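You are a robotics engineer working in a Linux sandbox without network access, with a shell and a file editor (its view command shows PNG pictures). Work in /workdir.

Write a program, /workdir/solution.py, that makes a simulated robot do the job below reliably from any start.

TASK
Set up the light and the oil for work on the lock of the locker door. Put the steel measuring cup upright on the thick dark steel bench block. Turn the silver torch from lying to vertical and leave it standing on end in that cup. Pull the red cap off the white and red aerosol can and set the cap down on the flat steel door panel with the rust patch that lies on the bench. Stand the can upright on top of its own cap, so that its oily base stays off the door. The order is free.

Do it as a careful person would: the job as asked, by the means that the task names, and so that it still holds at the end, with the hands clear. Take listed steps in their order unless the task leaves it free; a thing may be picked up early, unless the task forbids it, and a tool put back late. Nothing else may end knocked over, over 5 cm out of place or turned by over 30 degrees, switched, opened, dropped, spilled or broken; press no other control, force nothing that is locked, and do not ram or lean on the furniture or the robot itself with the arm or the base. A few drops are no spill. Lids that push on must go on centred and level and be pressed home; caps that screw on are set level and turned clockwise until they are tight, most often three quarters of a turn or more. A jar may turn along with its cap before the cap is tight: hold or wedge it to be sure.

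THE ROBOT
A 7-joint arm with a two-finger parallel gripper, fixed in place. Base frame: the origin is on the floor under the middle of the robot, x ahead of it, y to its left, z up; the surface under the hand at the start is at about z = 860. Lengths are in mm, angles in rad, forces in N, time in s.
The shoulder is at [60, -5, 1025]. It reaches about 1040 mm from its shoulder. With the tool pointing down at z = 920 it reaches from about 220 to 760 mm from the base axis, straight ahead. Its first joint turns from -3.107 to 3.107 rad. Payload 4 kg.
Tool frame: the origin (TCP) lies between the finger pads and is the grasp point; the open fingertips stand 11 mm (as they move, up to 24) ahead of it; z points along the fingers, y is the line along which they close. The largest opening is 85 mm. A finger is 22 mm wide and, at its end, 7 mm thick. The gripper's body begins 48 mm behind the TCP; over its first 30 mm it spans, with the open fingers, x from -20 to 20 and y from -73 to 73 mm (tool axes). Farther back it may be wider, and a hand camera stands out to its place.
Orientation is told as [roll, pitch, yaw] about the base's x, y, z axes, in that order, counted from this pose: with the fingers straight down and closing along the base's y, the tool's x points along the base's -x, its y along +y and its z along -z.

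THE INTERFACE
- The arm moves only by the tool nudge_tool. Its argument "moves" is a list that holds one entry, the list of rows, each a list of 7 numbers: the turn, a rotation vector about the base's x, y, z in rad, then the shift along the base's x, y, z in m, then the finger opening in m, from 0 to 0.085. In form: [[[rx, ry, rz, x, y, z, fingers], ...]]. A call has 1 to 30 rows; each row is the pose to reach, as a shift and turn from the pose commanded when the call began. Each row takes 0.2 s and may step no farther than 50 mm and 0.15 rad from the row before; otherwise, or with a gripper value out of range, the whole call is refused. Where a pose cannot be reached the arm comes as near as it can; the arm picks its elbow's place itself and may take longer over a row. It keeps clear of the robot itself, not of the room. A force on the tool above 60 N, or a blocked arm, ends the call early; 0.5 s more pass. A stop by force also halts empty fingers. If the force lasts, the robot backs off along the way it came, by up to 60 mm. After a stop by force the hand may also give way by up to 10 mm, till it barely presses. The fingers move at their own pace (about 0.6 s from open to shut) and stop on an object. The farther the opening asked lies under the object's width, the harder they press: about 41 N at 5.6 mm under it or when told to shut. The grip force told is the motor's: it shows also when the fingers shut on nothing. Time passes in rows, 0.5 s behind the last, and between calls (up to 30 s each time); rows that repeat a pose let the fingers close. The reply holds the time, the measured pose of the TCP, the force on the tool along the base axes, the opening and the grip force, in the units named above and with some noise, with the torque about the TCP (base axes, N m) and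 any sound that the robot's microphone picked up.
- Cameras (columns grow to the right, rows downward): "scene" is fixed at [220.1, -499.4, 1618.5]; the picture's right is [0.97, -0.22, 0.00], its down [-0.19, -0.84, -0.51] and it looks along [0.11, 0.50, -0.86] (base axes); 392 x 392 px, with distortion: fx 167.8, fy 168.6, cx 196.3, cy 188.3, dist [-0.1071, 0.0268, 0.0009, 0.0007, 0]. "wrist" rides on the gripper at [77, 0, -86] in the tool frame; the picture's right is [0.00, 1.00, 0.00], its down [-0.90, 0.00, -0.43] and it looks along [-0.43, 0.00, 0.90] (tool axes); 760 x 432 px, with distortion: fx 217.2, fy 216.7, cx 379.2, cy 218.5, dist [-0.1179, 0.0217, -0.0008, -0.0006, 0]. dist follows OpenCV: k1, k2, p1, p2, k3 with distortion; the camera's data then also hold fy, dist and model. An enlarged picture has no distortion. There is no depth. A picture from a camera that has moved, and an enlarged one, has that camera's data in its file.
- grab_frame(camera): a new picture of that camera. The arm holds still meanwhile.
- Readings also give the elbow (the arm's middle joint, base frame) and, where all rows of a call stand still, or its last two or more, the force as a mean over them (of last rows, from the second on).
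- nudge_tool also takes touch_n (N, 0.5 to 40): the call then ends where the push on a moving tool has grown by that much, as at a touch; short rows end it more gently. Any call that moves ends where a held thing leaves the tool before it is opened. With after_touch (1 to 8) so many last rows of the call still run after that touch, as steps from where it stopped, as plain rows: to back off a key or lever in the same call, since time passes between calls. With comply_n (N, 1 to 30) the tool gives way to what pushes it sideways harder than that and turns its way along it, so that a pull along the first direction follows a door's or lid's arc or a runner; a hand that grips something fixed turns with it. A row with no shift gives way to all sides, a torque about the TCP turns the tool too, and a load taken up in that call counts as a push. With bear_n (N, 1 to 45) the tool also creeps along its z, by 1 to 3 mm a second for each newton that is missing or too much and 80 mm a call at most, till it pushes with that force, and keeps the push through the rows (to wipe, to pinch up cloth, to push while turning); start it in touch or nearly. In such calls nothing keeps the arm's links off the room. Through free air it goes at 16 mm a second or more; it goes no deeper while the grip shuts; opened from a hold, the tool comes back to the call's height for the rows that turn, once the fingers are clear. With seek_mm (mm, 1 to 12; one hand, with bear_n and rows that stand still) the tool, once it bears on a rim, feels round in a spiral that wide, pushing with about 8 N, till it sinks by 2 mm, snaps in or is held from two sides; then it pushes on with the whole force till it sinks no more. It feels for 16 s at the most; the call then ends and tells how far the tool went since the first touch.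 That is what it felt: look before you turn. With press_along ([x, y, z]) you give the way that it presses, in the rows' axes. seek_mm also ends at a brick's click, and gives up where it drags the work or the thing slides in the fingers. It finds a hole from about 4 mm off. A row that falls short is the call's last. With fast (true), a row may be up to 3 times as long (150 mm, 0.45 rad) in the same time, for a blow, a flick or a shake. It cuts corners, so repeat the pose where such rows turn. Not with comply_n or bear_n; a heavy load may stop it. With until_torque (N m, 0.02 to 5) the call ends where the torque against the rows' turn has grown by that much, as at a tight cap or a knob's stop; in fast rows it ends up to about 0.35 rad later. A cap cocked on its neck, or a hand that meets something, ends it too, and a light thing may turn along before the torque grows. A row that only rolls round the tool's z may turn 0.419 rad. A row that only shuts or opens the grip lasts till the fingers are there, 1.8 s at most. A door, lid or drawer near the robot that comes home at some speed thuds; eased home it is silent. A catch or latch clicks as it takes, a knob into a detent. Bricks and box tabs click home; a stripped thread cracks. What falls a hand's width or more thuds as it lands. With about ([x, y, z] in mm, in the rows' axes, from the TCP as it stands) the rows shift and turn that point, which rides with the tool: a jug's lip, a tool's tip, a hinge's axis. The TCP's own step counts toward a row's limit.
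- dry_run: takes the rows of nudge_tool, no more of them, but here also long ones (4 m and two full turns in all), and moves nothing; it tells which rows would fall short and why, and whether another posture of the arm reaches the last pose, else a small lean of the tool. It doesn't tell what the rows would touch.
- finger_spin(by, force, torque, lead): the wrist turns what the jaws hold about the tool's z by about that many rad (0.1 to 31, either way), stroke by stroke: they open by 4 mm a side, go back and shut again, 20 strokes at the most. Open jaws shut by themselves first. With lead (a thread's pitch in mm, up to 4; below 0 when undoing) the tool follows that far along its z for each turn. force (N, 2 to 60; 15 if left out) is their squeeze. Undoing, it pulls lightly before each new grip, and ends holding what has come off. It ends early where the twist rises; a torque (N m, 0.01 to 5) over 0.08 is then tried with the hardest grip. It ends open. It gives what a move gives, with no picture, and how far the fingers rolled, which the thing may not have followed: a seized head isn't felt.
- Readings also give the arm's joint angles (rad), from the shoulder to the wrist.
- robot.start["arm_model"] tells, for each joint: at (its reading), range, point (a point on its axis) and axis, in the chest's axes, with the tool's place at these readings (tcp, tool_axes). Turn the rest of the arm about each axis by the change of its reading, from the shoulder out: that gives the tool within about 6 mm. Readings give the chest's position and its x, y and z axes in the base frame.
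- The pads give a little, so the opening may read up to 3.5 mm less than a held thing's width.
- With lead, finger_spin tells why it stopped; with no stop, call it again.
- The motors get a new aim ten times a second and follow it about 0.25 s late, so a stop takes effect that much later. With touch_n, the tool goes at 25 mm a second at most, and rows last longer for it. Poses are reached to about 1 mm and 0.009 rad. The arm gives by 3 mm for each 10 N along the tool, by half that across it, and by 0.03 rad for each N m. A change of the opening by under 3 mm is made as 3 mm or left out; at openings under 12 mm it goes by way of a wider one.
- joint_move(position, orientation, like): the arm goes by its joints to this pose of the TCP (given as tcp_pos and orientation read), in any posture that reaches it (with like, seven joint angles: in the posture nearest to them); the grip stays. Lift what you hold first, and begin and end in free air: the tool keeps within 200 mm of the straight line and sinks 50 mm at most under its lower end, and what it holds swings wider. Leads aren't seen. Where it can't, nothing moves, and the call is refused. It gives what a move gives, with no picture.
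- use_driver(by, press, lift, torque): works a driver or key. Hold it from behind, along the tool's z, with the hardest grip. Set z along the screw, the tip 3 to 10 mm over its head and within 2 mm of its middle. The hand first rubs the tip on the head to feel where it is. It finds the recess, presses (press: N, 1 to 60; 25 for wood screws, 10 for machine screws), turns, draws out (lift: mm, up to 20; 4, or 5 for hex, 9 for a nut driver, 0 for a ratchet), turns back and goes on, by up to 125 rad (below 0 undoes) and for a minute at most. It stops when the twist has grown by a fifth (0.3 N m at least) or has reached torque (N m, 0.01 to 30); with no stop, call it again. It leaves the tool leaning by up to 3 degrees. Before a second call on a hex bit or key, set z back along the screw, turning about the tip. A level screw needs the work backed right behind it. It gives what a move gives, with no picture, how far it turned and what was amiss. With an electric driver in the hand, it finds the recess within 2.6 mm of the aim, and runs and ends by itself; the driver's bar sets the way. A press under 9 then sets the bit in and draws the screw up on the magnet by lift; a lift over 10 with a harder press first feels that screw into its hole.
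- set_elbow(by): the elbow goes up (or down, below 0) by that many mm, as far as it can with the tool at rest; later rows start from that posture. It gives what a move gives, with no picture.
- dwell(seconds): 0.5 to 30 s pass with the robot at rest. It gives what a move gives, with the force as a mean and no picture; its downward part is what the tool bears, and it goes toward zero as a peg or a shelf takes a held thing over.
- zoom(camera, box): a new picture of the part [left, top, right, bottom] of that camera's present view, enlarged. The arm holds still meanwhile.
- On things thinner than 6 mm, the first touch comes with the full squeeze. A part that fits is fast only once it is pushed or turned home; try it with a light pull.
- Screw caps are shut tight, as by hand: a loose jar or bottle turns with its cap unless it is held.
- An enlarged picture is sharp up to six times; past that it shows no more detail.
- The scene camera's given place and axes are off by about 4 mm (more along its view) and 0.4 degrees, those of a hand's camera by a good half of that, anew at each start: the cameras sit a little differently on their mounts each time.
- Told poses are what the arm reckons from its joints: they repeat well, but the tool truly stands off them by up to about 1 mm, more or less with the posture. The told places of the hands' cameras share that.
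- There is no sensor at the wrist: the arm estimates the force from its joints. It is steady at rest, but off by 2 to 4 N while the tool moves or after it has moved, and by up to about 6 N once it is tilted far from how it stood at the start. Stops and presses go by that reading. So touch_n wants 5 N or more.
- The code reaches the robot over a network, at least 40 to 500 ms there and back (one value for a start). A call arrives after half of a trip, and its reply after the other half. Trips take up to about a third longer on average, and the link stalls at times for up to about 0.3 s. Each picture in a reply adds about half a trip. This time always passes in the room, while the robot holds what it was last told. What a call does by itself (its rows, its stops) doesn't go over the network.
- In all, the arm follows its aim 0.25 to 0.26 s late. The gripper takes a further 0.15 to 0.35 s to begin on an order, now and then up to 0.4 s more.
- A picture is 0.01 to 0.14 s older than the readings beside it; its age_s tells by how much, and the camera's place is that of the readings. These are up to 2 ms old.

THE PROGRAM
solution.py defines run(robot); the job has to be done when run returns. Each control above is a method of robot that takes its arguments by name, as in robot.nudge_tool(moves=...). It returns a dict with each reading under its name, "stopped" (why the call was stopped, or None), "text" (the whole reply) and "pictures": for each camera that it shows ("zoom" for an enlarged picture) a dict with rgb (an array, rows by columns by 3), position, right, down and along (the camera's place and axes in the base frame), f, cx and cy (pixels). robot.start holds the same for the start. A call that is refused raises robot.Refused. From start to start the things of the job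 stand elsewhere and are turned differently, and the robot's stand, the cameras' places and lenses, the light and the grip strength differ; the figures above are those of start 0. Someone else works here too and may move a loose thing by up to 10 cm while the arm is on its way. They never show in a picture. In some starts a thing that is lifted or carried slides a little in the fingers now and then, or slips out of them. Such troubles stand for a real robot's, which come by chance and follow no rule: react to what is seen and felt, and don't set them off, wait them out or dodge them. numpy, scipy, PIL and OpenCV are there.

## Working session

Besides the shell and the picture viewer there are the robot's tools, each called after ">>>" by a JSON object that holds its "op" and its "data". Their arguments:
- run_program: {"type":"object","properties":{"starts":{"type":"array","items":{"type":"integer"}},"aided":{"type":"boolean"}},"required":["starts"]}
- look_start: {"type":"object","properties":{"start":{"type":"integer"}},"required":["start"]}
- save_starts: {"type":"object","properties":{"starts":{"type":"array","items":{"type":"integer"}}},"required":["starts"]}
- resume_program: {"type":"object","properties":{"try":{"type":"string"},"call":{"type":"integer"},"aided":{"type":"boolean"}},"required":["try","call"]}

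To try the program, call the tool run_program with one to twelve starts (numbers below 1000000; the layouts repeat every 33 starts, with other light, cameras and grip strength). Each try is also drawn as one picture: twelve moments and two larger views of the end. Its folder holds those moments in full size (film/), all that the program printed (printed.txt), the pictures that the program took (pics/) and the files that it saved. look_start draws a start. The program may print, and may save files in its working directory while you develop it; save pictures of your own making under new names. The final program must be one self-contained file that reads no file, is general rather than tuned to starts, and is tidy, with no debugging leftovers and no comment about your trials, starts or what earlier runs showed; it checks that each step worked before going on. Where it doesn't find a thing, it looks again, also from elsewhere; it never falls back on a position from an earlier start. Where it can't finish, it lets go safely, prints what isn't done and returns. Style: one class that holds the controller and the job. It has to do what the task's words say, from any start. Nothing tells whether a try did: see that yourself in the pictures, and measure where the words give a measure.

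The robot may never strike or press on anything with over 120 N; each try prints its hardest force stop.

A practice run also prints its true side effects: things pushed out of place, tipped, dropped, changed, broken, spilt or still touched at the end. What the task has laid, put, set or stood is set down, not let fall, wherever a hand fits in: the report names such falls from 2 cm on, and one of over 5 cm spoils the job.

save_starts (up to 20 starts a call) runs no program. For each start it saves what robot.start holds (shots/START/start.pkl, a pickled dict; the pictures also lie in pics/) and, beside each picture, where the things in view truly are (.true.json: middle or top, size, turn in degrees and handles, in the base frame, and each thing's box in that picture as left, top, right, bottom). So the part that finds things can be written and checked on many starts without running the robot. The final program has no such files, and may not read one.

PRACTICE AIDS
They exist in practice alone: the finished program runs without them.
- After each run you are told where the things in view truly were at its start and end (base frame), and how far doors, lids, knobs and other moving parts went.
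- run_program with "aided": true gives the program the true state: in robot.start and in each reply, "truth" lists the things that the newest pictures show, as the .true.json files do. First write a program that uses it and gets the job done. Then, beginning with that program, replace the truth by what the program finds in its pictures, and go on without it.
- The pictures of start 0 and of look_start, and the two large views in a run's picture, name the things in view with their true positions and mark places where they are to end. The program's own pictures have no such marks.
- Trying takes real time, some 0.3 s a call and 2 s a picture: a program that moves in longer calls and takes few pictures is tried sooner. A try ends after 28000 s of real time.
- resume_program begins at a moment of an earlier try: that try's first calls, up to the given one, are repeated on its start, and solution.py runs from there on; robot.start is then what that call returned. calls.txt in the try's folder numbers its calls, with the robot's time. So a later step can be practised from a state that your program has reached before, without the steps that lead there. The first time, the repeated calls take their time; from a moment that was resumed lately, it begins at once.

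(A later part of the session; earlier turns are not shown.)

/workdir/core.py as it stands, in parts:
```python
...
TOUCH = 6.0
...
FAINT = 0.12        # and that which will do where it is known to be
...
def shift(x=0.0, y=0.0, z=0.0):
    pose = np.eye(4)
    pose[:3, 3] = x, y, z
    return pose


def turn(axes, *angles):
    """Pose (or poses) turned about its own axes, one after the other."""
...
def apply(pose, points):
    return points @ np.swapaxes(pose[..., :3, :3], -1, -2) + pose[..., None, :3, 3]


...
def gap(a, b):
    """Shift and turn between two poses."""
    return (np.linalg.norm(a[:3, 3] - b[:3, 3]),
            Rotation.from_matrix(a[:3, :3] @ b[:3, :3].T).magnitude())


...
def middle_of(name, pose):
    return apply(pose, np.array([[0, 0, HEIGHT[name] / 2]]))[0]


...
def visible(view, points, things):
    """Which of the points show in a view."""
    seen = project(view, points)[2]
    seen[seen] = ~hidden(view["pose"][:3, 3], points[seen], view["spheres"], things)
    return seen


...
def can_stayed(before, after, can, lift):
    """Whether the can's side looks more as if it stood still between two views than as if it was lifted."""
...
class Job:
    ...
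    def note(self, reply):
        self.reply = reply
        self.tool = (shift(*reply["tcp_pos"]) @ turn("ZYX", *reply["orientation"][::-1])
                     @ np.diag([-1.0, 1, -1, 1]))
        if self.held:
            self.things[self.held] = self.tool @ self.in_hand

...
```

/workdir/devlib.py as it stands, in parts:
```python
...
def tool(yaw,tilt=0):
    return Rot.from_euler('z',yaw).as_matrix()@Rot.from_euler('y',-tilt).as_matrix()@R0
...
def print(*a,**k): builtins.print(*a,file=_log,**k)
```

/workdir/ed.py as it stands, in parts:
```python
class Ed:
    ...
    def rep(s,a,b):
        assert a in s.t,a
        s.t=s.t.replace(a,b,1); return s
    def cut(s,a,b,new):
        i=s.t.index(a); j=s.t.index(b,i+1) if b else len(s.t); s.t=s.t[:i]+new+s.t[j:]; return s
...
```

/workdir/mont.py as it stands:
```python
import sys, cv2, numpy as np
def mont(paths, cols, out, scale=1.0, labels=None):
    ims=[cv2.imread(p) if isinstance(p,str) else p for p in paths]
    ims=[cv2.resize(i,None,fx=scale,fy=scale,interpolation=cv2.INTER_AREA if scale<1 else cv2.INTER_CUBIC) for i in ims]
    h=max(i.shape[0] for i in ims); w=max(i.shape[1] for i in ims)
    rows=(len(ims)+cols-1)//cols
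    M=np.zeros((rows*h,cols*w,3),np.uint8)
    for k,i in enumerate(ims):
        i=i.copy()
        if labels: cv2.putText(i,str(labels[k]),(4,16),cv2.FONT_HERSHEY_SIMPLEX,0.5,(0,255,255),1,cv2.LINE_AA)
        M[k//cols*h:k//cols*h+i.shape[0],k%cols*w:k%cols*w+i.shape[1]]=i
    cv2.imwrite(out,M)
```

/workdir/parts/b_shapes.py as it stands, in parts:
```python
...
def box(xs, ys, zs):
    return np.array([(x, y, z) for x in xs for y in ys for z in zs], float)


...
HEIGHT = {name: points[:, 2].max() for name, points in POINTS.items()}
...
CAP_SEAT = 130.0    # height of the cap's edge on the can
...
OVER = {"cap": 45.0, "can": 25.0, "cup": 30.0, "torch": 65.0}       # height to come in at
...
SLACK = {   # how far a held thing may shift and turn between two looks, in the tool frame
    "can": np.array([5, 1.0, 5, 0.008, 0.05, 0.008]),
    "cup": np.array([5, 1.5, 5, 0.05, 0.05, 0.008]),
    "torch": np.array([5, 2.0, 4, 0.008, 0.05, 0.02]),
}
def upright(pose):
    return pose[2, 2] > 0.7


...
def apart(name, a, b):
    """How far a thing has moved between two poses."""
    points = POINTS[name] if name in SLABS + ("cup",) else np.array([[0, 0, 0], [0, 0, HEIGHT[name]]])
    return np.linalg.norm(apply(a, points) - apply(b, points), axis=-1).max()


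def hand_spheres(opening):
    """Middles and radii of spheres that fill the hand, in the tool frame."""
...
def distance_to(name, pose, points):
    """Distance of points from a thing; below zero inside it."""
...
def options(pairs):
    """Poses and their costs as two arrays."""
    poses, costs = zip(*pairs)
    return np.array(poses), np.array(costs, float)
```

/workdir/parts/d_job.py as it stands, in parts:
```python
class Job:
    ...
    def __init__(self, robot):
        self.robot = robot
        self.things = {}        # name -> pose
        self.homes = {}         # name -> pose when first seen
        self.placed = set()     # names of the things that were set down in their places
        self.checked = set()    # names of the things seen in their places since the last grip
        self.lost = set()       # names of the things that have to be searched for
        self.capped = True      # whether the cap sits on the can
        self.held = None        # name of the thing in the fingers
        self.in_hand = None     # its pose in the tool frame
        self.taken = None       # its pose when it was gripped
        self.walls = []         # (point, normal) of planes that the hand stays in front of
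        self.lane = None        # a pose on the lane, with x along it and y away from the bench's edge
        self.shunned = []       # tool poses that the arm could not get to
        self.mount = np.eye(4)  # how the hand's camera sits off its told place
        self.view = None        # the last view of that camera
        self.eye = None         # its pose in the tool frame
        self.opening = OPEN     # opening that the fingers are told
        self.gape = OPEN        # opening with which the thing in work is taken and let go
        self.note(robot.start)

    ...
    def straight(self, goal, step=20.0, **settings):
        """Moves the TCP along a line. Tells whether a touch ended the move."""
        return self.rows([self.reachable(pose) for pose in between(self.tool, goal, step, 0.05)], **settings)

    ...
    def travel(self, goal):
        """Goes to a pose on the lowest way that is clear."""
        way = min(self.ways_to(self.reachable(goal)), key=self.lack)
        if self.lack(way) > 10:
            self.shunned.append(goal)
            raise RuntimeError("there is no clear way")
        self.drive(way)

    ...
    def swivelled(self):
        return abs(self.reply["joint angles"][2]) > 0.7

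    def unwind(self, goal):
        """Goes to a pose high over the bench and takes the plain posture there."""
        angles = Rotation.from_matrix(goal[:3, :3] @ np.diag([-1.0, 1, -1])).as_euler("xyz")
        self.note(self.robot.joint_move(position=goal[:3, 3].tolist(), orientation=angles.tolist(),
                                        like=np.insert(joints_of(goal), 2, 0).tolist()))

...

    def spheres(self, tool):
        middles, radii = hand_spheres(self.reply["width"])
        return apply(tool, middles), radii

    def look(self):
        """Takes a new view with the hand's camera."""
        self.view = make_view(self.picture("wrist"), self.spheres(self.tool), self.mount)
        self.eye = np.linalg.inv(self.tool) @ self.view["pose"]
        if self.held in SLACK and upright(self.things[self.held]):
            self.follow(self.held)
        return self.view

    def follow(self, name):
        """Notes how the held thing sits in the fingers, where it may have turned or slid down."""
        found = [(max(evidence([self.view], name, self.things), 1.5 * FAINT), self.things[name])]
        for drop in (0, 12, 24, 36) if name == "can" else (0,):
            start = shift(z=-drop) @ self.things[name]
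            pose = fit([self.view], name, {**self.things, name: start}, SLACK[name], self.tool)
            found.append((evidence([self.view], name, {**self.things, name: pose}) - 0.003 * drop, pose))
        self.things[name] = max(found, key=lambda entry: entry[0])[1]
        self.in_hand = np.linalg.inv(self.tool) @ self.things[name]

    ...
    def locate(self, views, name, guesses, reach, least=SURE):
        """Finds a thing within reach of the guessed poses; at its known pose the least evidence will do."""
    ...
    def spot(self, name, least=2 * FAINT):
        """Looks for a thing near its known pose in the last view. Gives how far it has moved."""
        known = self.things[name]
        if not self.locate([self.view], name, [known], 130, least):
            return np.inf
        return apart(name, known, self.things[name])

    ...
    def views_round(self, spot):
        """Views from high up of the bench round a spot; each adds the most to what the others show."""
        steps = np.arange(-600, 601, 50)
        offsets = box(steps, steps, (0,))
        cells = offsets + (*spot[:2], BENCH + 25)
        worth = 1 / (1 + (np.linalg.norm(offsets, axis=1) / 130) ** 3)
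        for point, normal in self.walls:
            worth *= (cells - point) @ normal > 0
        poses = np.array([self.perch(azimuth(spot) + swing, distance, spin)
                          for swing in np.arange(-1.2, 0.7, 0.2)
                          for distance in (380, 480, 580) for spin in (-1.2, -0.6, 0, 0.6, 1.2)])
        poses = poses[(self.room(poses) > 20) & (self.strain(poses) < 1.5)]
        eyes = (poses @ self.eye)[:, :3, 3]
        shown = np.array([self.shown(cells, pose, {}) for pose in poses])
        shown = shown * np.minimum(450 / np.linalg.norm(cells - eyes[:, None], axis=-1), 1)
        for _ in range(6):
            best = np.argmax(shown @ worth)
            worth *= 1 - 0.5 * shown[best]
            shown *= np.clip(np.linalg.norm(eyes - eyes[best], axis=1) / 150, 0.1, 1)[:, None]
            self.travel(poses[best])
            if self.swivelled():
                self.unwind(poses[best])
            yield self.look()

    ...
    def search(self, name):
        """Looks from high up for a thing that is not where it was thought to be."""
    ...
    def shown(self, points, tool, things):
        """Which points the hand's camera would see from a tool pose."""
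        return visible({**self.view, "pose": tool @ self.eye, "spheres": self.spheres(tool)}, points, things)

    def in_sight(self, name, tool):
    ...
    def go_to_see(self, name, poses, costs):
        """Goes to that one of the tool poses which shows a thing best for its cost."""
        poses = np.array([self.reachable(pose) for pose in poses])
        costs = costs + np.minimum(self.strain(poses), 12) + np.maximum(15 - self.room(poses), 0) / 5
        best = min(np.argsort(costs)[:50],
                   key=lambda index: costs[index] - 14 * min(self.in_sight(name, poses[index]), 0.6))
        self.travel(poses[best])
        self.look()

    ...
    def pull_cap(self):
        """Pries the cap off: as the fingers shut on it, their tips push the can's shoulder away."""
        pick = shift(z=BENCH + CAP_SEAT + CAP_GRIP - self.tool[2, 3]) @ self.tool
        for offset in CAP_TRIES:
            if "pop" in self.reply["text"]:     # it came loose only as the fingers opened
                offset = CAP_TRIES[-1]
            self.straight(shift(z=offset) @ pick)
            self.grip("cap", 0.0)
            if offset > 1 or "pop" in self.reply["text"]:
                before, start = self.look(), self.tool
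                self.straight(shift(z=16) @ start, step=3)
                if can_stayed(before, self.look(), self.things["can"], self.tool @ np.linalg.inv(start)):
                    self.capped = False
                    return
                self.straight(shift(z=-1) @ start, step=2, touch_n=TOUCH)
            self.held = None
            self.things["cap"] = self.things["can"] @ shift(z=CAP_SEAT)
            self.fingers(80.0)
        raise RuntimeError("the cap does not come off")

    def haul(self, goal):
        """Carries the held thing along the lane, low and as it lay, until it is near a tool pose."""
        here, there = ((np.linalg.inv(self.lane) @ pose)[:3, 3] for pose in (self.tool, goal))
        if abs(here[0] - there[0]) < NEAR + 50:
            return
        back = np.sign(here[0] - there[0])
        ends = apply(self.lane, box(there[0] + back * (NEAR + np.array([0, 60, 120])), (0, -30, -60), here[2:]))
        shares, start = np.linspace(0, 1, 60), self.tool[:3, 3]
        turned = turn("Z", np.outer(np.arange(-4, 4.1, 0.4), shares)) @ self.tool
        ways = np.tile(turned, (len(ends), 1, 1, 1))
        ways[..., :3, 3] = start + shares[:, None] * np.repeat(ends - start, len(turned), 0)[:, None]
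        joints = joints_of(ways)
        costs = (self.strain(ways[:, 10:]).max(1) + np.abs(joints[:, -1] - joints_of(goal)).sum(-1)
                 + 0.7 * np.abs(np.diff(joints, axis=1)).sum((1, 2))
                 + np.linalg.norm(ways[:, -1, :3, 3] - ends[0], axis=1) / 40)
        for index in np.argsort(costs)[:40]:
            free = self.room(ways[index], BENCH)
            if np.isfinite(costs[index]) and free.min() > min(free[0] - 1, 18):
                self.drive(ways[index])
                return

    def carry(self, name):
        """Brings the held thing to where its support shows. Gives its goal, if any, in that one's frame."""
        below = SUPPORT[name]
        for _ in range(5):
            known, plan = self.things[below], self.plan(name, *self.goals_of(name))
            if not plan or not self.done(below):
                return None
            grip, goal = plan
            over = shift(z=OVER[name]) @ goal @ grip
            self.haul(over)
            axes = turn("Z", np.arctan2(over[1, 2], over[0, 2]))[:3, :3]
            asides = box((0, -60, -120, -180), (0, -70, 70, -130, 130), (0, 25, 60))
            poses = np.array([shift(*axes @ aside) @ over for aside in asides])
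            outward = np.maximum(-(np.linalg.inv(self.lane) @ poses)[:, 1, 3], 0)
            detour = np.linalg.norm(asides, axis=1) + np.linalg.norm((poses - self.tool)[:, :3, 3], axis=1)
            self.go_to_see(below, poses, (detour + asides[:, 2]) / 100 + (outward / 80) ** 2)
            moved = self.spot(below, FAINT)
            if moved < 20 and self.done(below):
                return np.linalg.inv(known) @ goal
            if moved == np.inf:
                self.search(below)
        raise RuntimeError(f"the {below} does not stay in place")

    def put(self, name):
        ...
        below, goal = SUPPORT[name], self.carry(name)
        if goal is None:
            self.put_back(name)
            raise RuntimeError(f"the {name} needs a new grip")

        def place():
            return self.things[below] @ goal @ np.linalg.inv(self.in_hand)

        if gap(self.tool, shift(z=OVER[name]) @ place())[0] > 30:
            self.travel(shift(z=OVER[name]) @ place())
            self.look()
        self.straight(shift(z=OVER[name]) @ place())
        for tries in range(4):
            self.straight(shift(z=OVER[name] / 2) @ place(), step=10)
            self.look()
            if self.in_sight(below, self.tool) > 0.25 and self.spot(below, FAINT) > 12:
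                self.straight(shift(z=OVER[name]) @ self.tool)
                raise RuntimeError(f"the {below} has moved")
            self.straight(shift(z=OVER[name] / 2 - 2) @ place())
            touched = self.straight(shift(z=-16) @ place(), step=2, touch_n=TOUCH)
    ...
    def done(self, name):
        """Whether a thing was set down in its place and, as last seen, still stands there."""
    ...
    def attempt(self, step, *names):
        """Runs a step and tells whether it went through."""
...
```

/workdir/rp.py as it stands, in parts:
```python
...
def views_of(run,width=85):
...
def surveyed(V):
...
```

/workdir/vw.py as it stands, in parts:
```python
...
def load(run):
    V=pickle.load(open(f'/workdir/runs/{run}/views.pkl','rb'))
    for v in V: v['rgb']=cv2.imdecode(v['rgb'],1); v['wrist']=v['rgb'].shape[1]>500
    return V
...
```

```bash
cd /workdir && awk '$1+0>0{n=$1} n>=128&&n<=185' runs/046_start2032/log.txt | sed -E 's/, /,/g' | cut -c1-190
```

```text
128 zoom wrist | cup in hand [ 23. -72.  21.] y109 t1
  HAND put cup 0.53 err [-0.1,-1.5,0.6] 2
129 t203 put release fingers [152,358,951.5] q [1.2,0.2,-0.1,1.9,-0.1,0.9,-0.4] F [0,1,0] w 34.0 0  
130 t205 put release straight [157,351,1051.5] q [1.1,0.1,-0.1,1.7,-0.1,1.2,-0.4] F [0,1,-1] w 34.0 0  
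131 zoom wrist 
  SEE put.check cup 0.43 m0.21 err [1.0,-2.6,0.0] 0 
  SEE put.check block 0.89 m0.50 err [1.5,-3.4,0.0] 0 
132 t213 ke approach travel drive [684,-166,984.6] q [-0.2,1.0,0.3,0.4,-0.2,1.8,0.2] F [0,1,0] w 58.0 0  
133 zoom wrist 
  SEE take.approach torch 0.65 m0.23 err [-0.7,-1.9,-0.0] 1 
134 t215 take approach straight [684,-166,940.2] q [-0.2,1.0,0.3,0.6,-0.2,1.6,0.2] F [-1,0,-1] w 58.0 0   MOVED torch [57,-47,0] dy-4 t0
135 zoom wrist 
  SEE take.approach torch 0.54 m0.04 err [-2.1,-2.0,-0.0] 1 
136 t218 take approach straight [688,-166,1009.9] q [-0.2,1.1,0.3,0.2,-0.3,2.0,0.1] F [-1,0,-1] w 58.0 0  
137 t220 views_round travel drive [613,-174,1229.9] q [-0.2,0.5,0.3,0.7,-0.2,1.7,0.1] F [2,2,0] w 58.0 0  
138 zoom wrist 
139 t223 views_round travel drive [637,-62,1230.0] q [-0.2,0.6,0.1,0.5,-0.3,1.8,0.6] F [0,2,0] w 58.0 0  
140 zoom wrist 
141 t228 views_round travel drive [480,-233,1230.2] q [-0.0,0.3,0.5,1.0,0.0,1.6,-0.6] F [0,3,1] w 58.0 0  
142 zoom wrist 
  SEE take.approach.search torch 0.71 m0.16 err [-3.1,-3.3,-0.0] 1 
143 t237 ke approach travel drive [728,-213,985.0] q [-0.3,1.1,0.3,0.3,-0.2,1.7,0.1] F [0,1,1] w 58.0 0  
144 zoom wrist 
  SEE take.approach torch 0.66 m0.26 err [-2.5,-0.7,-0.0] 2 
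145 t239 take approach straight [732,-211,940.3] q [-0.3,1.0,0.2,0.5,-0.2,1.5,0.2] F [0,2,0] w 58.0 0  
146 zoom wrist 
  SEE take.approach torch 0.66 m0.29 err [-3.0,-0.5,-0.0] 2 
147 t241 take approach straight [732,-212,929.6] q [-0.3,1.1,0.3,0.5,-0.2,1.5,0.2] F [0,0,0] w 58.0 0  
148 t244 take approach straight [737,-212,885.1] q [-0.2,1.1,0.2,0.6,-0.2,1.4,0.2] F [-1,2,0] w 58.0 0  
149 zoom wrist 
  SEE take.approach torch 0.62 m0.24 err [-3.2,-1.4,-0.0] 0 
150 t246 take approach straight [735,-212,885.7] q [-0.2,1.1,0.2,0.6,-0.2,1.4,0.2] F [0,2,0] w 58.0 0  
151 t248 take grip fingers [735,-212,885.7] q [-0.2,1.1,0.2,0.6,-0.2,1.4,0.2] F [-1,0,0] w 29.6 30  
152 t249 take straight [735,-212,927.1] q [-0.3,1.0,0.2,0.5,-0.2,1.5,0.1] F [0,0,-3] w 29.6 31  | torch in hand [-0.  1.  3.] y-14 t0
153 zoom wrist | torch in hand [ 1. -1.  3.] y-14 t0
  HAND take torch 0.39 err [-2.9,0.2,-0.6] 1
154 t256 put carry haul drive [423,212,927.4] q [0.1,0.5,-0.5,1.7,0.2,1.0,1.9] F [-1,0,-2] w 29.6 31  | torch in hand [-3.  1.  4.] y147 t0 SLID [-4.  1.  1.]
155 t258 put carry haul drive [381,269,926.2] q [0.2,0.5,-0.6,1.7,0.2,1.1,2.1] F [-1,-1,-2] w 29.6 30  | torch in hand [-3.  1.  4.] y169 t0
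156 t259 put carry haul drive [381,268,927.0] q [0.4,0.5,-0.3,1.7,0.1,1.1,2.2] F [-1,0,-3] w 29.6 30  | torch in hand [-3.  0.  5.] y169 t0
157 t266 y go_to_see travel drive [133,379,1065.3] q [0.4,0.9,-0.6,1.7,-0.8,1.7,2.4] F [1,-5,-5] w 29.6 30  | torch in hand [-0.  3.  3.] y159 t87 SLID [ 3.  2. -1.]
158 t268 y go_to_see travel drive [133,379,1065.8] q [0.6,0.8,-0.2,1.7,-1.0,1.9,2.6] F [0,-5,-5] w 29.6 30  | torch in hand [-1.  2.  4.] y160 t87
159 zoom wrist | torch in hand [-1.  2.  3.] y160 t86
  HAND put.carry.go_to_see torch 0.32 err [-2.6,-1.2,0.5] 2
  SEE put.carry cup 0.12 m0.11 err [1.0,-2.6,0.0] 0 UNSEEN
160 t273 views_round travel drive [277,337,1229.8] q [0.7,0.2,-0.1,1.1,-0.3,1.8,1.3] F [-1,-1,-2] w 29.6 30  | torch in hand [-0.  1.  4.] y125 t12
161 zoom wrist | torch in hand [-0.  1.  4.] y125 t12
  HAND put.carry.search.views_round torch 0.47 err [0.3,0.7,-1.4] 0
162 t280 views_round travel drive [46,479,1229.9] q [1.5,0.5,-0.7,0.8,0.7,2.0,-1.5] F [1,2,-2] w 29.6 30  | torch in hand [-1.  0.  5.] y22 t11
PRINT move: it found no way there; nothing moved
163 t288 y go_to_see travel drive [134,379,1064.1] q [0.5,0.9,-0.3,1.7,-0.9,1.8,2.5] F [-1,-7,-6] w 29.6 31  | torch in hand [-0.  2.  4.] y159 t87
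164 t289 y go_to_see travel drive [134,378,1063.9] q [0.5,0.9,-0.4,1.7,-0.9,1.8,2.5] F [-1,-5,-4] w 29.6 30  | torch in hand [-0.  3.  4.] y-171 t87
165 zoom wrist | torch in hand [-1.  3.  4.] y-171 t87
  HAND put.carry.go_to_see torch 0.32 err [-2.2,-0.2,0.6] 0
  SEE put.carry cup 0.13 m0.11 err [1.0,-2.6,0.0] 0 UNSEEN
166 t294 views_round travel drive [277,337,1230.0] q [0.7,0.2,-0.1,1.1,-0.3,1.8,1.3] F [-1,0,-1] w 29.6 30  | torch in hand [-1.  1.  4.] y125 t12
167 zoom wrist | torch in hand [ 0. -0.  3.] y125 t12
  HAND put.carry.search.views_round torch 0.38 err [1.0,0.8,-2.5] 0
168 t302 views_round travel drive [46,480,1230.2] q [1.4,0.5,-0.8,0.8,0.7,2.0,-1.5] F [-1,1,-4] w 29.6 30  | torch in hand [-1. -0.  5.] y22 t11
169 t303 views_round travel drive [47,479,1230.4] q [1.4,0.5,-0.8,0.8,0.7,2.0,-1.5] F [0,1,-3] w 29.6 30  | torch in hand [-1. -0.  5.] y22 t11
PRINT move: it found no way there; nothing moved
170 t310 y go_to_see travel drive [134,379,1063.1] q [0.5,0.9,-0.3,1.7,-0.9,1.8,2.5] F [0,-6,-6] w 29.6 30  | torch in hand [-0.  2.  4.] y153 t87 SLID [ 1.  3. -1.]
171 t311 y go_to_see travel drive [134,377,1064.0] q [0.5,0.9,-0.3,1.7,-0.9,1.8,2.5] F [-1,-4,-6] w 29.6 30  | torch in hand [-0.  3.  4.] y-175 t87
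172 zoom wrist | torch in hand [-0.  3.  4.] y-175 t87
  HAND put.carry.go_to_see torch 0.32 err [-2.0,-0.2,-0.2] 0
  SEE put.carry cup 0.15 m0.12 err [1.0,-2.6,0.0] 0 UNSEEN
173 t317 views_round travel drive [276,338,1230.8] q [0.7,0.2,-0.1,1.1,-0.3,1.8,1.3] F [0,0,-3] w 29.6 30  | torch in hand [-1.  0.  4.] y126 t12 SLID [-0. -3. -0.]
174 zoom wrist | torch in hand [-1.  0.  4.] y126 t12
  HAND put.carry.search.views_round torch 0.46 err [0.6,1.5,-1.9] 0
175 t324 views_round travel drive [46,479,1228.9] q [1.4,0.5,-0.8,0.8,0.7,2.0,-1.5] F [-1,0,-4] w 29.6 30  | torch in hand [-2. -0.  6.] y22 t11
PRINT move: it found no way there; nothing moved
176 t332 y go_to_see travel drive [134,378,1064.8] q [0.5,0.9,-0.3,1.7,-0.9,1.8,2.5] F [-2,-6,-5] w 29.6 30  | torch in hand [-1.  3.  3.] y159 t86 SLID [ 1.  3. -2.]
177 t333 y go_to_see travel drive [135,378,1063.0] q [0.5,0.9,-0.3,1.7,-0.9,1.8,2.5] F [0,-4,-5] w 29.6 30  | torch in hand [-1.  3.  4.] y-176 t87
178 zoom wrist | torch in hand [-0.  2.  4.] y-175 t87
  HAND put.carry.go_to_see torch 0.32 err [-1.6,0.4,-0.3] 0
  SEE put.carry cup 0.13 m0.10 err [1.0,-2.6,0.0] 0 UNSEEN
179 t338 views_round travel drive [277,337,1231.3] q [0.6,0.2,-0.2,1.1,-0.3,1.8,1.3] F [-1,0,-4] w 29.6 30  | torch in hand [-1.  0.  4.] y126 t12
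180 zoom wrist | torch in hand [-1.  0.  4.] y126 t12
  HAND put.carry.search.views_round torch 0.47 err [0.2,1.2,-1.1] 0
181 t345 views_round travel drive [46,480,1229.0] q [1.4,0.5,-0.8,0.8,0.7,2.0,-1.5] F [0,1,-2] w 29.6 30  | torch in hand [-2. -0.  5.] y22 t11
182 t346 views_round travel drive [46,480,1229.3] q [1.4,0.5,-0.8,0.8,0.7,2.0,-1.5] F [0,1,-2] w 29.6 30  | torch in hand [-1. -0.  5.] y22 t11
PRINT move: it found no way there; nothing moved
183 t354 y go_to_see travel drive [133,380,1063.5] q [0.5,0.9,-0.3,1.7,-0.9,1.8,2.5] F [0,-6,-6] w 29.6 31  | torch in hand [-1.  3.  3.] y157 t86 SLID [ 0.  3. -2.]
184 t355 y go_to_see travel drive [134,377,1064.3] q [0.5,0.9,-0.4,1.7,-0.9,1.8,2.5] F [0,-5,-5] w 29.6 30  | torch in hand [-1.  2.  4.] y-172 t87
185 zoom wrist | torch in hand [-1.  2.  4.] y-172 t87
  HAND put.carry.go_to_see torch 0.31 err [-1.9,0.1,-0.1] 0
  SEE put.carry cup 0.12 m0.10 err [1.0,-2.6,0.0] 0 UNSEEN
```

```bash
cd /workdir && cat rp15.py | head -40; cat vw.py | head -30; grep -n zoom runs/045_start2024/calls.txt | awk '{print $1,$2}' | cut -d: -f2 | tr '\n' ';'; ls runs/045_start2024/pics/*.png | xargs -n1 basename | cut -c1-3| tr '\n' ' '
```

```text
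from rp import *
import pickle
T,V=pickle.load(open('/tmp/c14.pkl','rb')); views=[V[k] for k in (100,103,105)]
rest=shift(-39,0,0)@turn('Y',-.12)@shift(39,0,52)@turn('X',np.pi)
st=candidates(views,'cup',shift(450,300,BENCH)@rest,350)[0][1]; A=fit(views,'cup',{**T,'cup':st},4*FREE)
st=max(candidates(views,'cup',shift(450,300,BENCH),350)[:4],key=lambda e:evidence(views,'cup',{**T,'cup':fit(views,'cup',{**T,'cup':e[1]},4*FLAT)}))[1]; B=fit(views,'cup',{**T,'cup':st},4*FLAT)
print(A.round(2),B.round(2),sep='\n'); rows=[]
for P in (A,B):
    row=[]
    for k in (100,103,105,110):
        v=V[k]; c=project(v,np.array([[575,345,890.]]))[0][0]; h=int(v['f']*115/project(v,np.array([[575,345,890.]]))[1][0]); s=170/h
        im=cv2.warpAffine(v['rgb'],np.array([[s,0,170-s*c[0]],[0,s,170-s*c[1]]]),(340,340),flags=cv2.INTER_CUBIC); im=np.clip(im*1.4,0,255).astype(np.uint8)
        for p in project(v,outline(v,'cup',{**T,'cup':P})[0])[0]: cv2.circle(im,tuple(np.round((p-c)*s+170).astype(int)),1,(0,255,0),-1)
        row.append(im)
    rows.append(np.hstack(row))
Image.fromarray(np.vstack(rows)).save('/tmp/c14.png')
import pickle,cv2,sys,glob,numpy as np
sys.path.insert(0,'/workdir')
from mont import mont
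def load(run):
    V=pickle.load(open(f'/workdir/runs/{run}/views.pkl','rb'))
    for v in V: v['rgb']=cv2.imdecode(v['rgb'],1); v['wrist']=v['rgb'].shape[1]>500
    return V
if __name__=='__main__':
    V=[v for v in load(sys.argv[1]) if v['kind']=='zoom' and v['wrist']==(sys.argv[2]=='w')]
    a,b=int(sys.argv[3]),int(sys.argv[4]); V=V[a:b]
    mont([v['rgb'][...,::-1] for v in V],int(sys.argv[5]),'/workdir/v/a.png',float(sys.argv[6]),['%d %s'%(v['call'],v['held'] or '') for v in V])
1 0.1;2 0.3;4 13.4;6 17.1;8 21.1;10 24.0;12 37.8;14 39.5;17 43.5;21 47.6;23 49.7;25 51.7;27 55.4;29 58.6;32 61.0;35 66.0;38 70.4;40 74.7;42 76.7;45 80.8;49 86.4;51 91.4;53 94.7;56 97.3;59 101.6;62 106.3;65 116.3;67 118.5;70 123.0;74 127.9;77 136.2;80 138.9;83 142.9;86 147.2;89 157.6;91 159.9;94 167.8;96 170.8;98 175.1;100 184.5;102 186.9;105 191.4;109 196.9;115 215.1;117 220.3;119 225.7;121 230.5;123 240.9;125 255.2;127 284.4;131 321.4;133 326.8;135 332.6;137 337.2;142 357.3;148 369.1;150 371.7;152 374.1;154 386.9;156 402.1;158 431.4;160 433.8;163 438.4;167 443.4;169 445.8;172 448.5;175 452.8;178 457.2;180 463.3;182 465.7;185 472.9;187 484.0;189 486.5;192 491.1;196 496.6;200 508.4;202 511.7;205 514.4;208 521.1;211 525.4;213 530.0;000 000 001 002 005 007 010 012 015 017 021 025 028 030 033 035 039 042 046 049 051 055 060 062 065 069 072 076 080 082 086 091 095 098 101 105 109 111 115 117 119 122 124 127 132 139 142 144 146 149 152 155 160 162 165 167 173 179 181 184 186 189 192 194 197 201 203 206 209 213 215 217 220 223 225 228 232 236 239 242 245 248 250 
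```

```bash
cd /workdir && cat rp.py; python3 - <<'EOF'
import cv2,numpy as np
from vw import load
V={v['call']:v for v in load('046_start2032') if v['kind']=='zoom'}
P=lambda n:cv2.imread('runs/045_start2024/pics/%03d_zoom.png'%n)
ims=[V[159]['rgb'][...,::-1]]+[P(n) for n in (132,139,142,144,146,152,160,162,165,167,173)]
ims=[cv2.resize(i,(506,289),interpolation=cv2.INTER_AREA) for i in ims]
cv2.imwrite('/tmp/a.png',np.vstack([np.hstack(ims[i:i+3]) for i in range(0,12,3)]))
EOF
```

```text
# replays the survey of an unaided try from its saved pictures
import sys,glob,json,numpy as np
from PIL import Image
from core import *
def pic(f):
    j=json.load(open(f[:-4]+'.json')); j['rgb']=np.array(Image.open(f).convert('RGB')); return j
def views_of(run,width=85):
    d='runs/%s/pics/'%run; w0=pic(d+'000_wrist.png'); out={}
    E=shift(77,0,-86); E[:3,:3]=Rotation.from_matrix(np.c_[[0,1,0],[-.9,0,-.43],[-.43,0,.9]]).as_matrix()
    for f in sorted(glob.glob(d+'*zoom.png')):
        p=pic(f)
        if p['rgb'].shape[0]==p['rgb'].shape[1]: continue
        C=shift(*p['position']); C[:3,:3]=np.c_[p['right'],p['down'],p['along']]
        T=C@np.linalg.inv(E); m,r=hand_spheres(width)
        v=make_view(p,(apply(T,m),r),np.eye(4)); v['rgb']=p['rgb']; v['tool']=T; out[int(f.split('/')[-1][:3])]=v
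    return out
class Fake:
    start={'tcp_pos':[400,0,1200],'orientation':[0,0,0],'width':85}
def surveyed(V):
    K=sorted(V); job=Job(Fake()); T=V[K[0]]['tool']; job.tool=T
    middle = shift(*SHOULDER[:2]) @ turn("Z", azimuth(T[:3, 3])) @ shift(350, 0, BENCH)
    guesses = {"cap": middle @ shift(z=CAP_SEAT), "door": middle, "block": middle, "cup": middle,"torch": middle @ RESTS["torch"][0]}
    views=[V[k] for k in K[1:5]]
    for name,g in guesses.items():
        if name=='torch': job.align(views)
        job.locate(views,name,[g],850)
    door = job.things["door"]; behind = door[:3, 1] * np.sign((door[:3, 3] - SHOULDER) @ door[:3, 1]); left = np.cross([0, 0, 1], behind)
    job.walls = [(door[:3, 3] + TO_CABINET * left, -left),(door[:3, 3] + TO_LOCKER * behind, -behind)]
    for v in V.values(): v['pose']=v['told']@job.mount
    job.homes=dict(job.things)
    return job,views
if __name__=='__main__':
    V=views_of(sys.argv[1]); print(sorted(V)); job,views=surveyed(V)
    for n,p in job.things.items(): print(n,middle_of(n,p).round(),p[:3,2].round(2),round(evidence(views,n,job.things),2))
```

View /tmp/a.png

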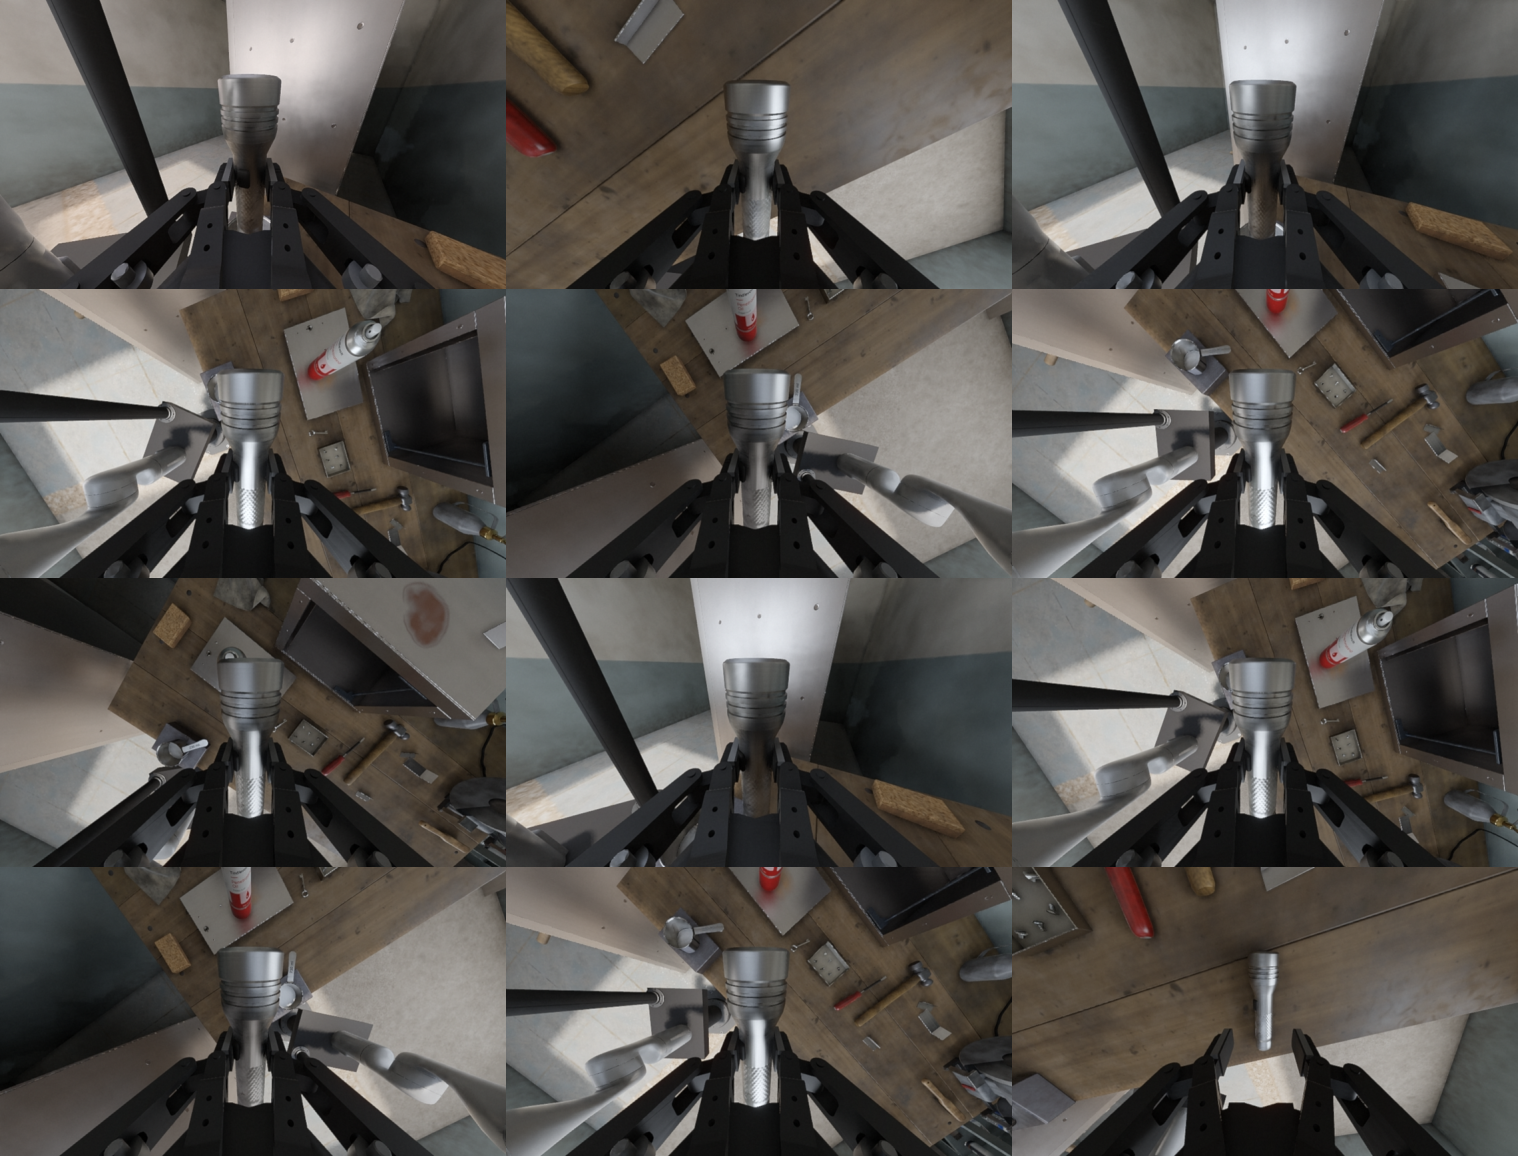

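```bash
cd /workdir && cat > /tmp/e2.py <<'EOF'
import sys; sys.path.insert(0,'/workdir')
from ed import Ed
with Ed('parts/b_shapes.py') as e:
    e.rep('''    "can": np.array([5, 1.0, 5, 0.008, 0.05, 0.008]),
''','''    "cap": np.array([2, 1.0, 4, 0.002, 0.002, 0.002]),
    "can": np.array([5, 1.0, 5, 0.008, 0.05, 0.008]),
''')
with Ed('parts/d_job.py') as e:
    e.rep('''    def spheres(self, tool):
        middles, radii = hand_spheres(self.reply["width"])
        return apply(tool, middles), radii
''','''    def spheres(self, tool, load=None):
        """Spheres that fill the hand at a tool pose, and the held thing if that is named."""
        middles, radii = hand_spheres(self.reply["width"])
        if load:
            axis = box((0,), (0,), np.arange(8, HEIGHT[load], 8))
            middles = np.vstack([middles, apply(self.in_hand, axis)])
            radii = np.r_[radii, -distance_to(load, np.eye(4), axis)]
        return apply(tool, middles), radii
''')
    e.rep('''        if self.held in SLACK and upright(self.things[self.held]):
            self.follow(self.held)
        return self.view
''','''        if self.held and upright(self.things[self.held]):
            self.follow(self.held)
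        self.view["spheres"] = self.spheres(self.tool, self.held)
        return self.view
''')
    e.rep('''for drop in (0, 12, 24, 36) if name == "can" else (0,):''','''for drop in {"cap": (0, 9, 18), "can": (0, 12, 24, 36)}.get(name, (0,)):''')
    e.rep('''        return visible({**self.view, "pose": tool @ self.eye, "spheres": self.spheres(tool)}, points, things)
''','''        view = {**self.view, "pose": tool @ self.eye, "spheres": self.spheres(tool, self.held)}
        return visible(view, points, things)
''')
    e.rep('''            if self.swivelled():
                self.unwind(poses[best])
''','''            if self.swivelled() and not self.held:
                self.attempt(self.unwind, poses[best])
''')
    e.cut('''            axes = turn("Z", np.arctan2(over[1, 2], over[0, 2]))[:3, :3]''','''        raise RuntimeError(f"the {below} does not stay in place")''','''            self.go_to_see(below, *self.lookouts(name, over))
            if self.spot(below, FAINT) == np.inf:
                self.search(below)
            if apart(below, known, self.things[below]) < 20 and self.done(below):
                return np.linalg.inv(known) @ goal
''')
    e.rep('''    def carry(self, name):''','''    def lookouts(self, name, over):
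        """Tool poses short of a given one, with their costs; the torch may there be only half turned up."""
        axes = turn("Z", np.arctan2(over[1, 2], over[0, 2]))[:3, :3]
        asides = box((0, -60, -120, -180), (0, -70, 70, -130, 130), (0, 25, 60))
        nods = (0, -0.7 * np.sign(over[2, 0])) if name == "torch" else (0,)
        poses, costs = options((shift(*axes @ aside) @ over @ turn("Y", nod),
                                (np.linalg.norm(aside) + aside[2]) / 100 + abs(nod))
                               for aside in asides for nod in nods)
        outward = np.maximum(-(np.linalg.inv(self.lane) @ poses)[:, 1, 3], 0)
        return poses, costs + np.linalg.norm((poses - self.tool)[:, :3, 3], axis=1) / 100 + (outward / 80) ** 2

    def carry(self, name):''')
    e.rep('''        if gap(self.tool, shift(z=OVER[name]) @ place())[0] > 30:
            self.travel(shift(z=OVER[name]) @ place())
            self.look()
''','''        self.travel(shift(z=OVER[name]) @ place())
        self.look()
''')
    e.rep('''        best = min(np.argsort(costs)[:50],''','''        best = min(np.argsort(costs)[:80],''')
    e.cut('''            if offset > 1 or "pop" in self.reply["text"]:''','''            self.held = None
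            self.things["cap"] = self.things["can"] @ shift(z=CAP_SEAT)''','''            if (offset > 1 or "pop" in self.reply["text"]) and self.lift_cap():
                self.capped = False
                return
''')
    e.rep('''    def haul(self, goal):''','''    def lift_cap(self):
        """Tells whether the gripped cap rises without the can, in two steps; if not, lowers it again."""
        before, start = self.look(), self.tool
        seated = self.things["cap"][2, 3]
        for height in (16, 30):
            self.straight(shift(z=height) @ start, step=3)
            after, rise = self.look(), self.things["cap"][2, 3] - seated
            if rise < 8 or not can_stayed(before, after, self.things["can"], shift(z=rise)):
                self.straight(shift(z=-1) @ start, step=2, touch_n=TOUCH)
                return False
        return True

    def haul(self, goal):''')
EOF
python3 /tmp/e2.py && sh build.sh && awk 'length>112 {print FILENAME": "FNR": "length}' core.py; python3 lanes.py core; ls runs/*/views.pkl | wc -l; ls runs/*/views.pkl | cut -d/ -f2 | cut -d_ -f1 | uniq -c | tr '\n' ' '
```

```text
33 layouts; path rows meanh high edge dip nearedge clutter upright sight strain*10
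cap mean [388, 23, 137, 341, 136, 0, 31, 242, 0, 78, 7] min [272, 18, 114, 246, 36, 0, 0, 161, 0, 62, 0] max [485, 30, 155, 435, 237, 0, 125, 320, 0, 100, 14]
can mean [336, 22, 79, 268, 136, 0, 32, 187, 0, 83, 4] min [196, 17, 76, 149, 36, 0, 0, 119, 0, 76, 3] max [451, 32, 85, 377, 237, 0, 125, 256, 0, 100, 5]
cup mean [535, 38, 60, 189, 78, -2, 116, 2, 0, 73, 2] min [265, 20, 52, 118, 20, -35, 0, 0, 0, 62, 1] max [733, 60, 130, 596, 163, 0, 327, 78, 0, 100, 6]
torch mean [893, 55, 73, 316, 89, -3, 89, 0, 289, 80, 8] min [548, 45, 54, 171, 41, -49, 0, 0, 173, 57, 3] max [1235, 72, 114, 592, 140, 0, 309, 0, 386, 100, 18]
odd [(0, 'torch', [981, 50, 110, 576, 80, 0, 309, 0, 386, 71, 9]), (1, 'torch', [1046, 55, 87, 483, 134, -49, 0, 0, 270, 71, 7]), (4, 'torch', [1127, 59, 114, 592, 90, 0, 134, 0, 329, 71, 13]), (6, 'cup', [733, 60, 130, 596, 85, 0, 48, 0, 0, 62, 2]), (8, 'torch', [1235, 63, 109, 590, 85, 0, 168, 0, 317, 71, 4]), (12, 'torch', [1155, 61, 100, 528, 137, 0, 0, 0, 316, 71, 4]), (32, 'torch', [1043, 58, 109, 546, 126, 0, 0, 0, 309, 71, 4])]
94
      2 014       2 015       2 016       8 017       2 018       2 019       1 020       4 021       7 022       6 023       1 024       1 025       8 026       1 028      10 031       4 033       1 035       6 036       6 037       6 038       4 039       1 040       1 041       5 044       3 046 
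```

```bash
cd /workdir && cat > capt.py <<'EOF'
# offline: the cap's height in the fingers, and the lift check, on saved views
import os; os.environ['OMP_NUM_THREADS']=os.environ['OPENBLAS_NUM_THREADS']='1'
import glob,sys,numpy as np
from multiprocessing import Pool
from vw import load
from core import *
class Fake: start={'tcp_pos':[400,0,1200],'orientation':[0,0,0],'width':85,'text':''}
class J(Job):
    def picture(s,c): return s.pic
def one(run):
    try: V=[v for v in load(run) if v['kind']=='zoom' and v['wrist'] and v.get('held')=='cap' and 'mount' in v and v.get('things')]
    except Exception as e: return []
    out=[]; job=J(Fake()); prev=None
    for v in V:
        if 'cap' not in v['truth']: continue
        job.held=None; job.note(v['reading']); job.things=dict(v['things']); job.mount=v['mount']; job.held='cap'; job.pic=v
        fresh=prev is None or v['call']-prev['call']>2 and 'pull_cap' in v['tag']
        if fresh: job.in_hand=np.linalg.inv(job.tool)@job.things['cap']
        job.things['cap']=job.tool@job.in_hand; old=v['things']['cap']
        view=job.look(); c=np.array(v['truth']['cap']['centre']); P=job.things['cap']
        e=middle_of('cap',P)-c; e0=middle_of('cap',old)-c; res=None
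        if fresh: first=(view,P[2,3],v)
        elif 'pull_cap' in first[2]['tag'] and v['call']-first[2]['call']<=4:
            rise=P[2,3]-first[1]
            res=(round(rise,1),round(c[2]-first[2]['truth']['cap']['centre'][2]),bool(can_stayed(first[0],view,job.things['can'],shift(z=rise))),v['truth']['can']['centre'][2]<946 if 'can' in v['truth'] else None)
        out.append((run,v['call'],v['tag'][-20:],e,e0,res)); prev=v
    return out
if __name__=='__main__':
    runs=[f.split('/')[1] for f in sorted(glob.glob('runs/*/views.pkl')) if int(f.split('/')[1][:3])>=22]
    R=sum(Pool(2).map(one,runs),[]); E=np.array([r[3] for r in R]); E0=np.array([r[4] for r in R])
    print(len(R),'new rms',np.sqrt((E**2).mean(0)).round(2),'max',np.abs(E).max(0).round(1),'old rms',np.sqrt((E0**2).mean(0)).round(2),np.abs(E0).max(0).round(1))
    for r in R:
        if np.abs(r[3]).max()>4.5: print('far',r[:3],r[3].round(1),r[4].round(1))
    T=[r for r in R if r[5]]; print(len(T),'checks;',sum(r[5][3] is False for r in T),'with the can lifted')
    for r in T:
        if r[5][2]!=r[5][3] or abs(r[5][0]-r[5][1])>3: print('odd',r[:3],r[5])
EOF
timeout 560 python3 capt.py
```

```text
496 new rms [1.15 0.92 2.67] max [ 5.2  6.  12.5] old rms [1.09 0.89 0.83] [5.3 3.3 4.8]
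far ('022_start0', 55, 'ut look look picture') [ 0.9 -0.1  8. ] [0.5 0.5 0.7]
far ('022_start20', 41, 'ut look look picture') [ 0.7 -0.7  8.5] [ 0.5 -1.9  0.3]
far ('022_start30', 116, 'ut look look picture') [1.5 0.5 9. ] [-0.  -0.3  0.6]
far ('022_start5', 33, 'ut look look picture') [-0.2  0.5  8.5] [-0.4 -0.2  0.5]
far ('023_start13', 40, 'ke look look picture') [ -4.5  -2.5 -12.5] [-0.4 -0.2 -0.1]
far ('023_start13', 60, 'ke look look picture') [-5.2 -3.   0.1] [-5.3 -2.4  4.8]
far ('023_start13', 80, 'ke look look picture') [-3.4 -6.  -1.1] [-1.8 -3.2  1.9]
far ('023_start13', 82, 'ee look look picture') [-3.1 -5.5 -0.5] [-1.5 -3.1  1.7]
far ('023_start13', 85, 'ut look look picture') [-2.9 -5.2 -0.2] [-1.8 -2.8  1.6]
far ('023_start13', 88, 'ut look look picture') [-2.8 -5.7 -0.1] [-1.8 -3.3  2. ]
far ('023_start17', 33, 'ut look look picture') [0.  0.1 6.4] [-0.6 -0.6  0.5]
far ('026_start19', 42, 'ut look look picture') [0.7 0.9 9.5] [-0.9 -0.2 -0.2]
far ('026_start23', 36, 'ut look look picture') [2.8 1.3 9.7] [ 0.7  0.4 -0.8]
far ('031_start168', 35, 'ut look look picture') [1.6 0.8 8.8] [ 1.3 -0.3 -0.3]
far ('031_start176', 38, 'ut look look picture') [0.5 0.6 9.6] [-0.4 -0.3 -0.4]
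far ('033_start0', 33, 'ut look look picture') [ 0.5 -0.3  8.8] [0.2 0.2 0.4]
far ('033_start166', 44, 'ut look look picture') [ 1.7 -1.2  5. ] [-0.6 -0.7 -1.2]
far ('033_start4', 35, 'ut look look picture') [-0.9  0.4  8.1] [-1.6 -0.1  1.8]
far ('036_start1', 79, 'ut look look picture') [ 1.  -0.4  5.2] [ 0.1  1.7 -1.7]
far ('036_start19', 39, 'ut look look picture') [ 0.6  1.8 10.1] [ 0.5 -0.2  0.1]
far ('036_start2', 38, 'ut look look picture') [1.  0.6 8.9] [-0.1 -0.1  0.3]
far ('037_start1', 201, 'ut look look picture') [0.7 1.  6.2] [-0.2  1.8  0.3]
far ('037_start19', 36, 'ut look look picture') [1.8 2.2 8.5] [ 0.7  1.  -0.5]
far ('037_start2', 35, 'ut look look picture') [1.8 0.6 9.9] [ 0.9 -0.5  0.6]
far ('038_start17', 36, 'ut look look picture') [0.1 1.  9.7] [-0.3  0.2  0.6]
far ('038_start29', 41, 'ut look look picture') [ 0.  -0.3  9.3] [-0.5  0.3  0.8]
far ('039_start17', 38, 'ut look look picture') [ 0.5 -0.6  5.6] [0.9 0.4 0.3]
far ('039_start8', 39, 'ut look look picture') [-0.2 -0.3  6.1] [-1.9 -0.6 -0.9]
far ('040_start17', 35, 'ut look look picture') [ 0.6 -0.5  5.6] [0.5 0.3 0.1]
far ('041_start17', 48, 'ut look look picture') [-0.5 -0.5  6.2] [-0.7  0.1  0.2]
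far ('044_start2018', 36, 'ut look look picture') [1.8 1.  9. ] [ 1.1  1.2 -0.2]
far ('046_start2024', 35, 'ut look look picture') [1.2 1.8 7.8] [0.8 1.2 0.1]
far ('046_start2029', 106, 'ut look look picture') [-1.1  0.2  7.5] [-2.7  1.1  1.4]
152 checks; 16 with the can lifted
odd ('023_start13', 40, 'ke look look picture') (np.float64(42.0), 57, True, True)
```

```bash
cd /workdir && cat > /tmp/t29.py <<'EOF'
import sys; sys.path.insert(0,'/workdir')
from rp import *
V=views_of('045_start2029',65.5); job,views=surveyed(V)
job.locate([V[21]],'cap',[job.things['cap']],130)
can=job.things['can']
for ks in ((45,48),(84,87,89)):
    job.things['cap']=can@shift(z=130); job.tool=V[ks[0]]['tool']; job.held='cap'; job.in_hand=np.linalg.inv(job.tool)@job.things['cap']
    for k in ks:
        job.tool=V[k]['tool']; job.things['cap']=job.tool@job.in_hand; job.view=V[k]; job.follow('cap')
        if k==ks[0]: z=job.things['cap'][2,3]
        rise=job.things['cap'][2,3]-z
        print(k,job.tool[2,3].round(1),'rise',rise.round(1),can_stayed(V[ks[0]],V[k],can,shift(z=rise)))
EOF
python3 /tmp/t29.py
```

```text
45 1012.3 rise 0.0 False
48 1028.6 rise 16.2 False
84 1011.8 rise 0.0 False
87 1028.4 rise 0.6 True
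89 1071.0 rise 43.1 True
```

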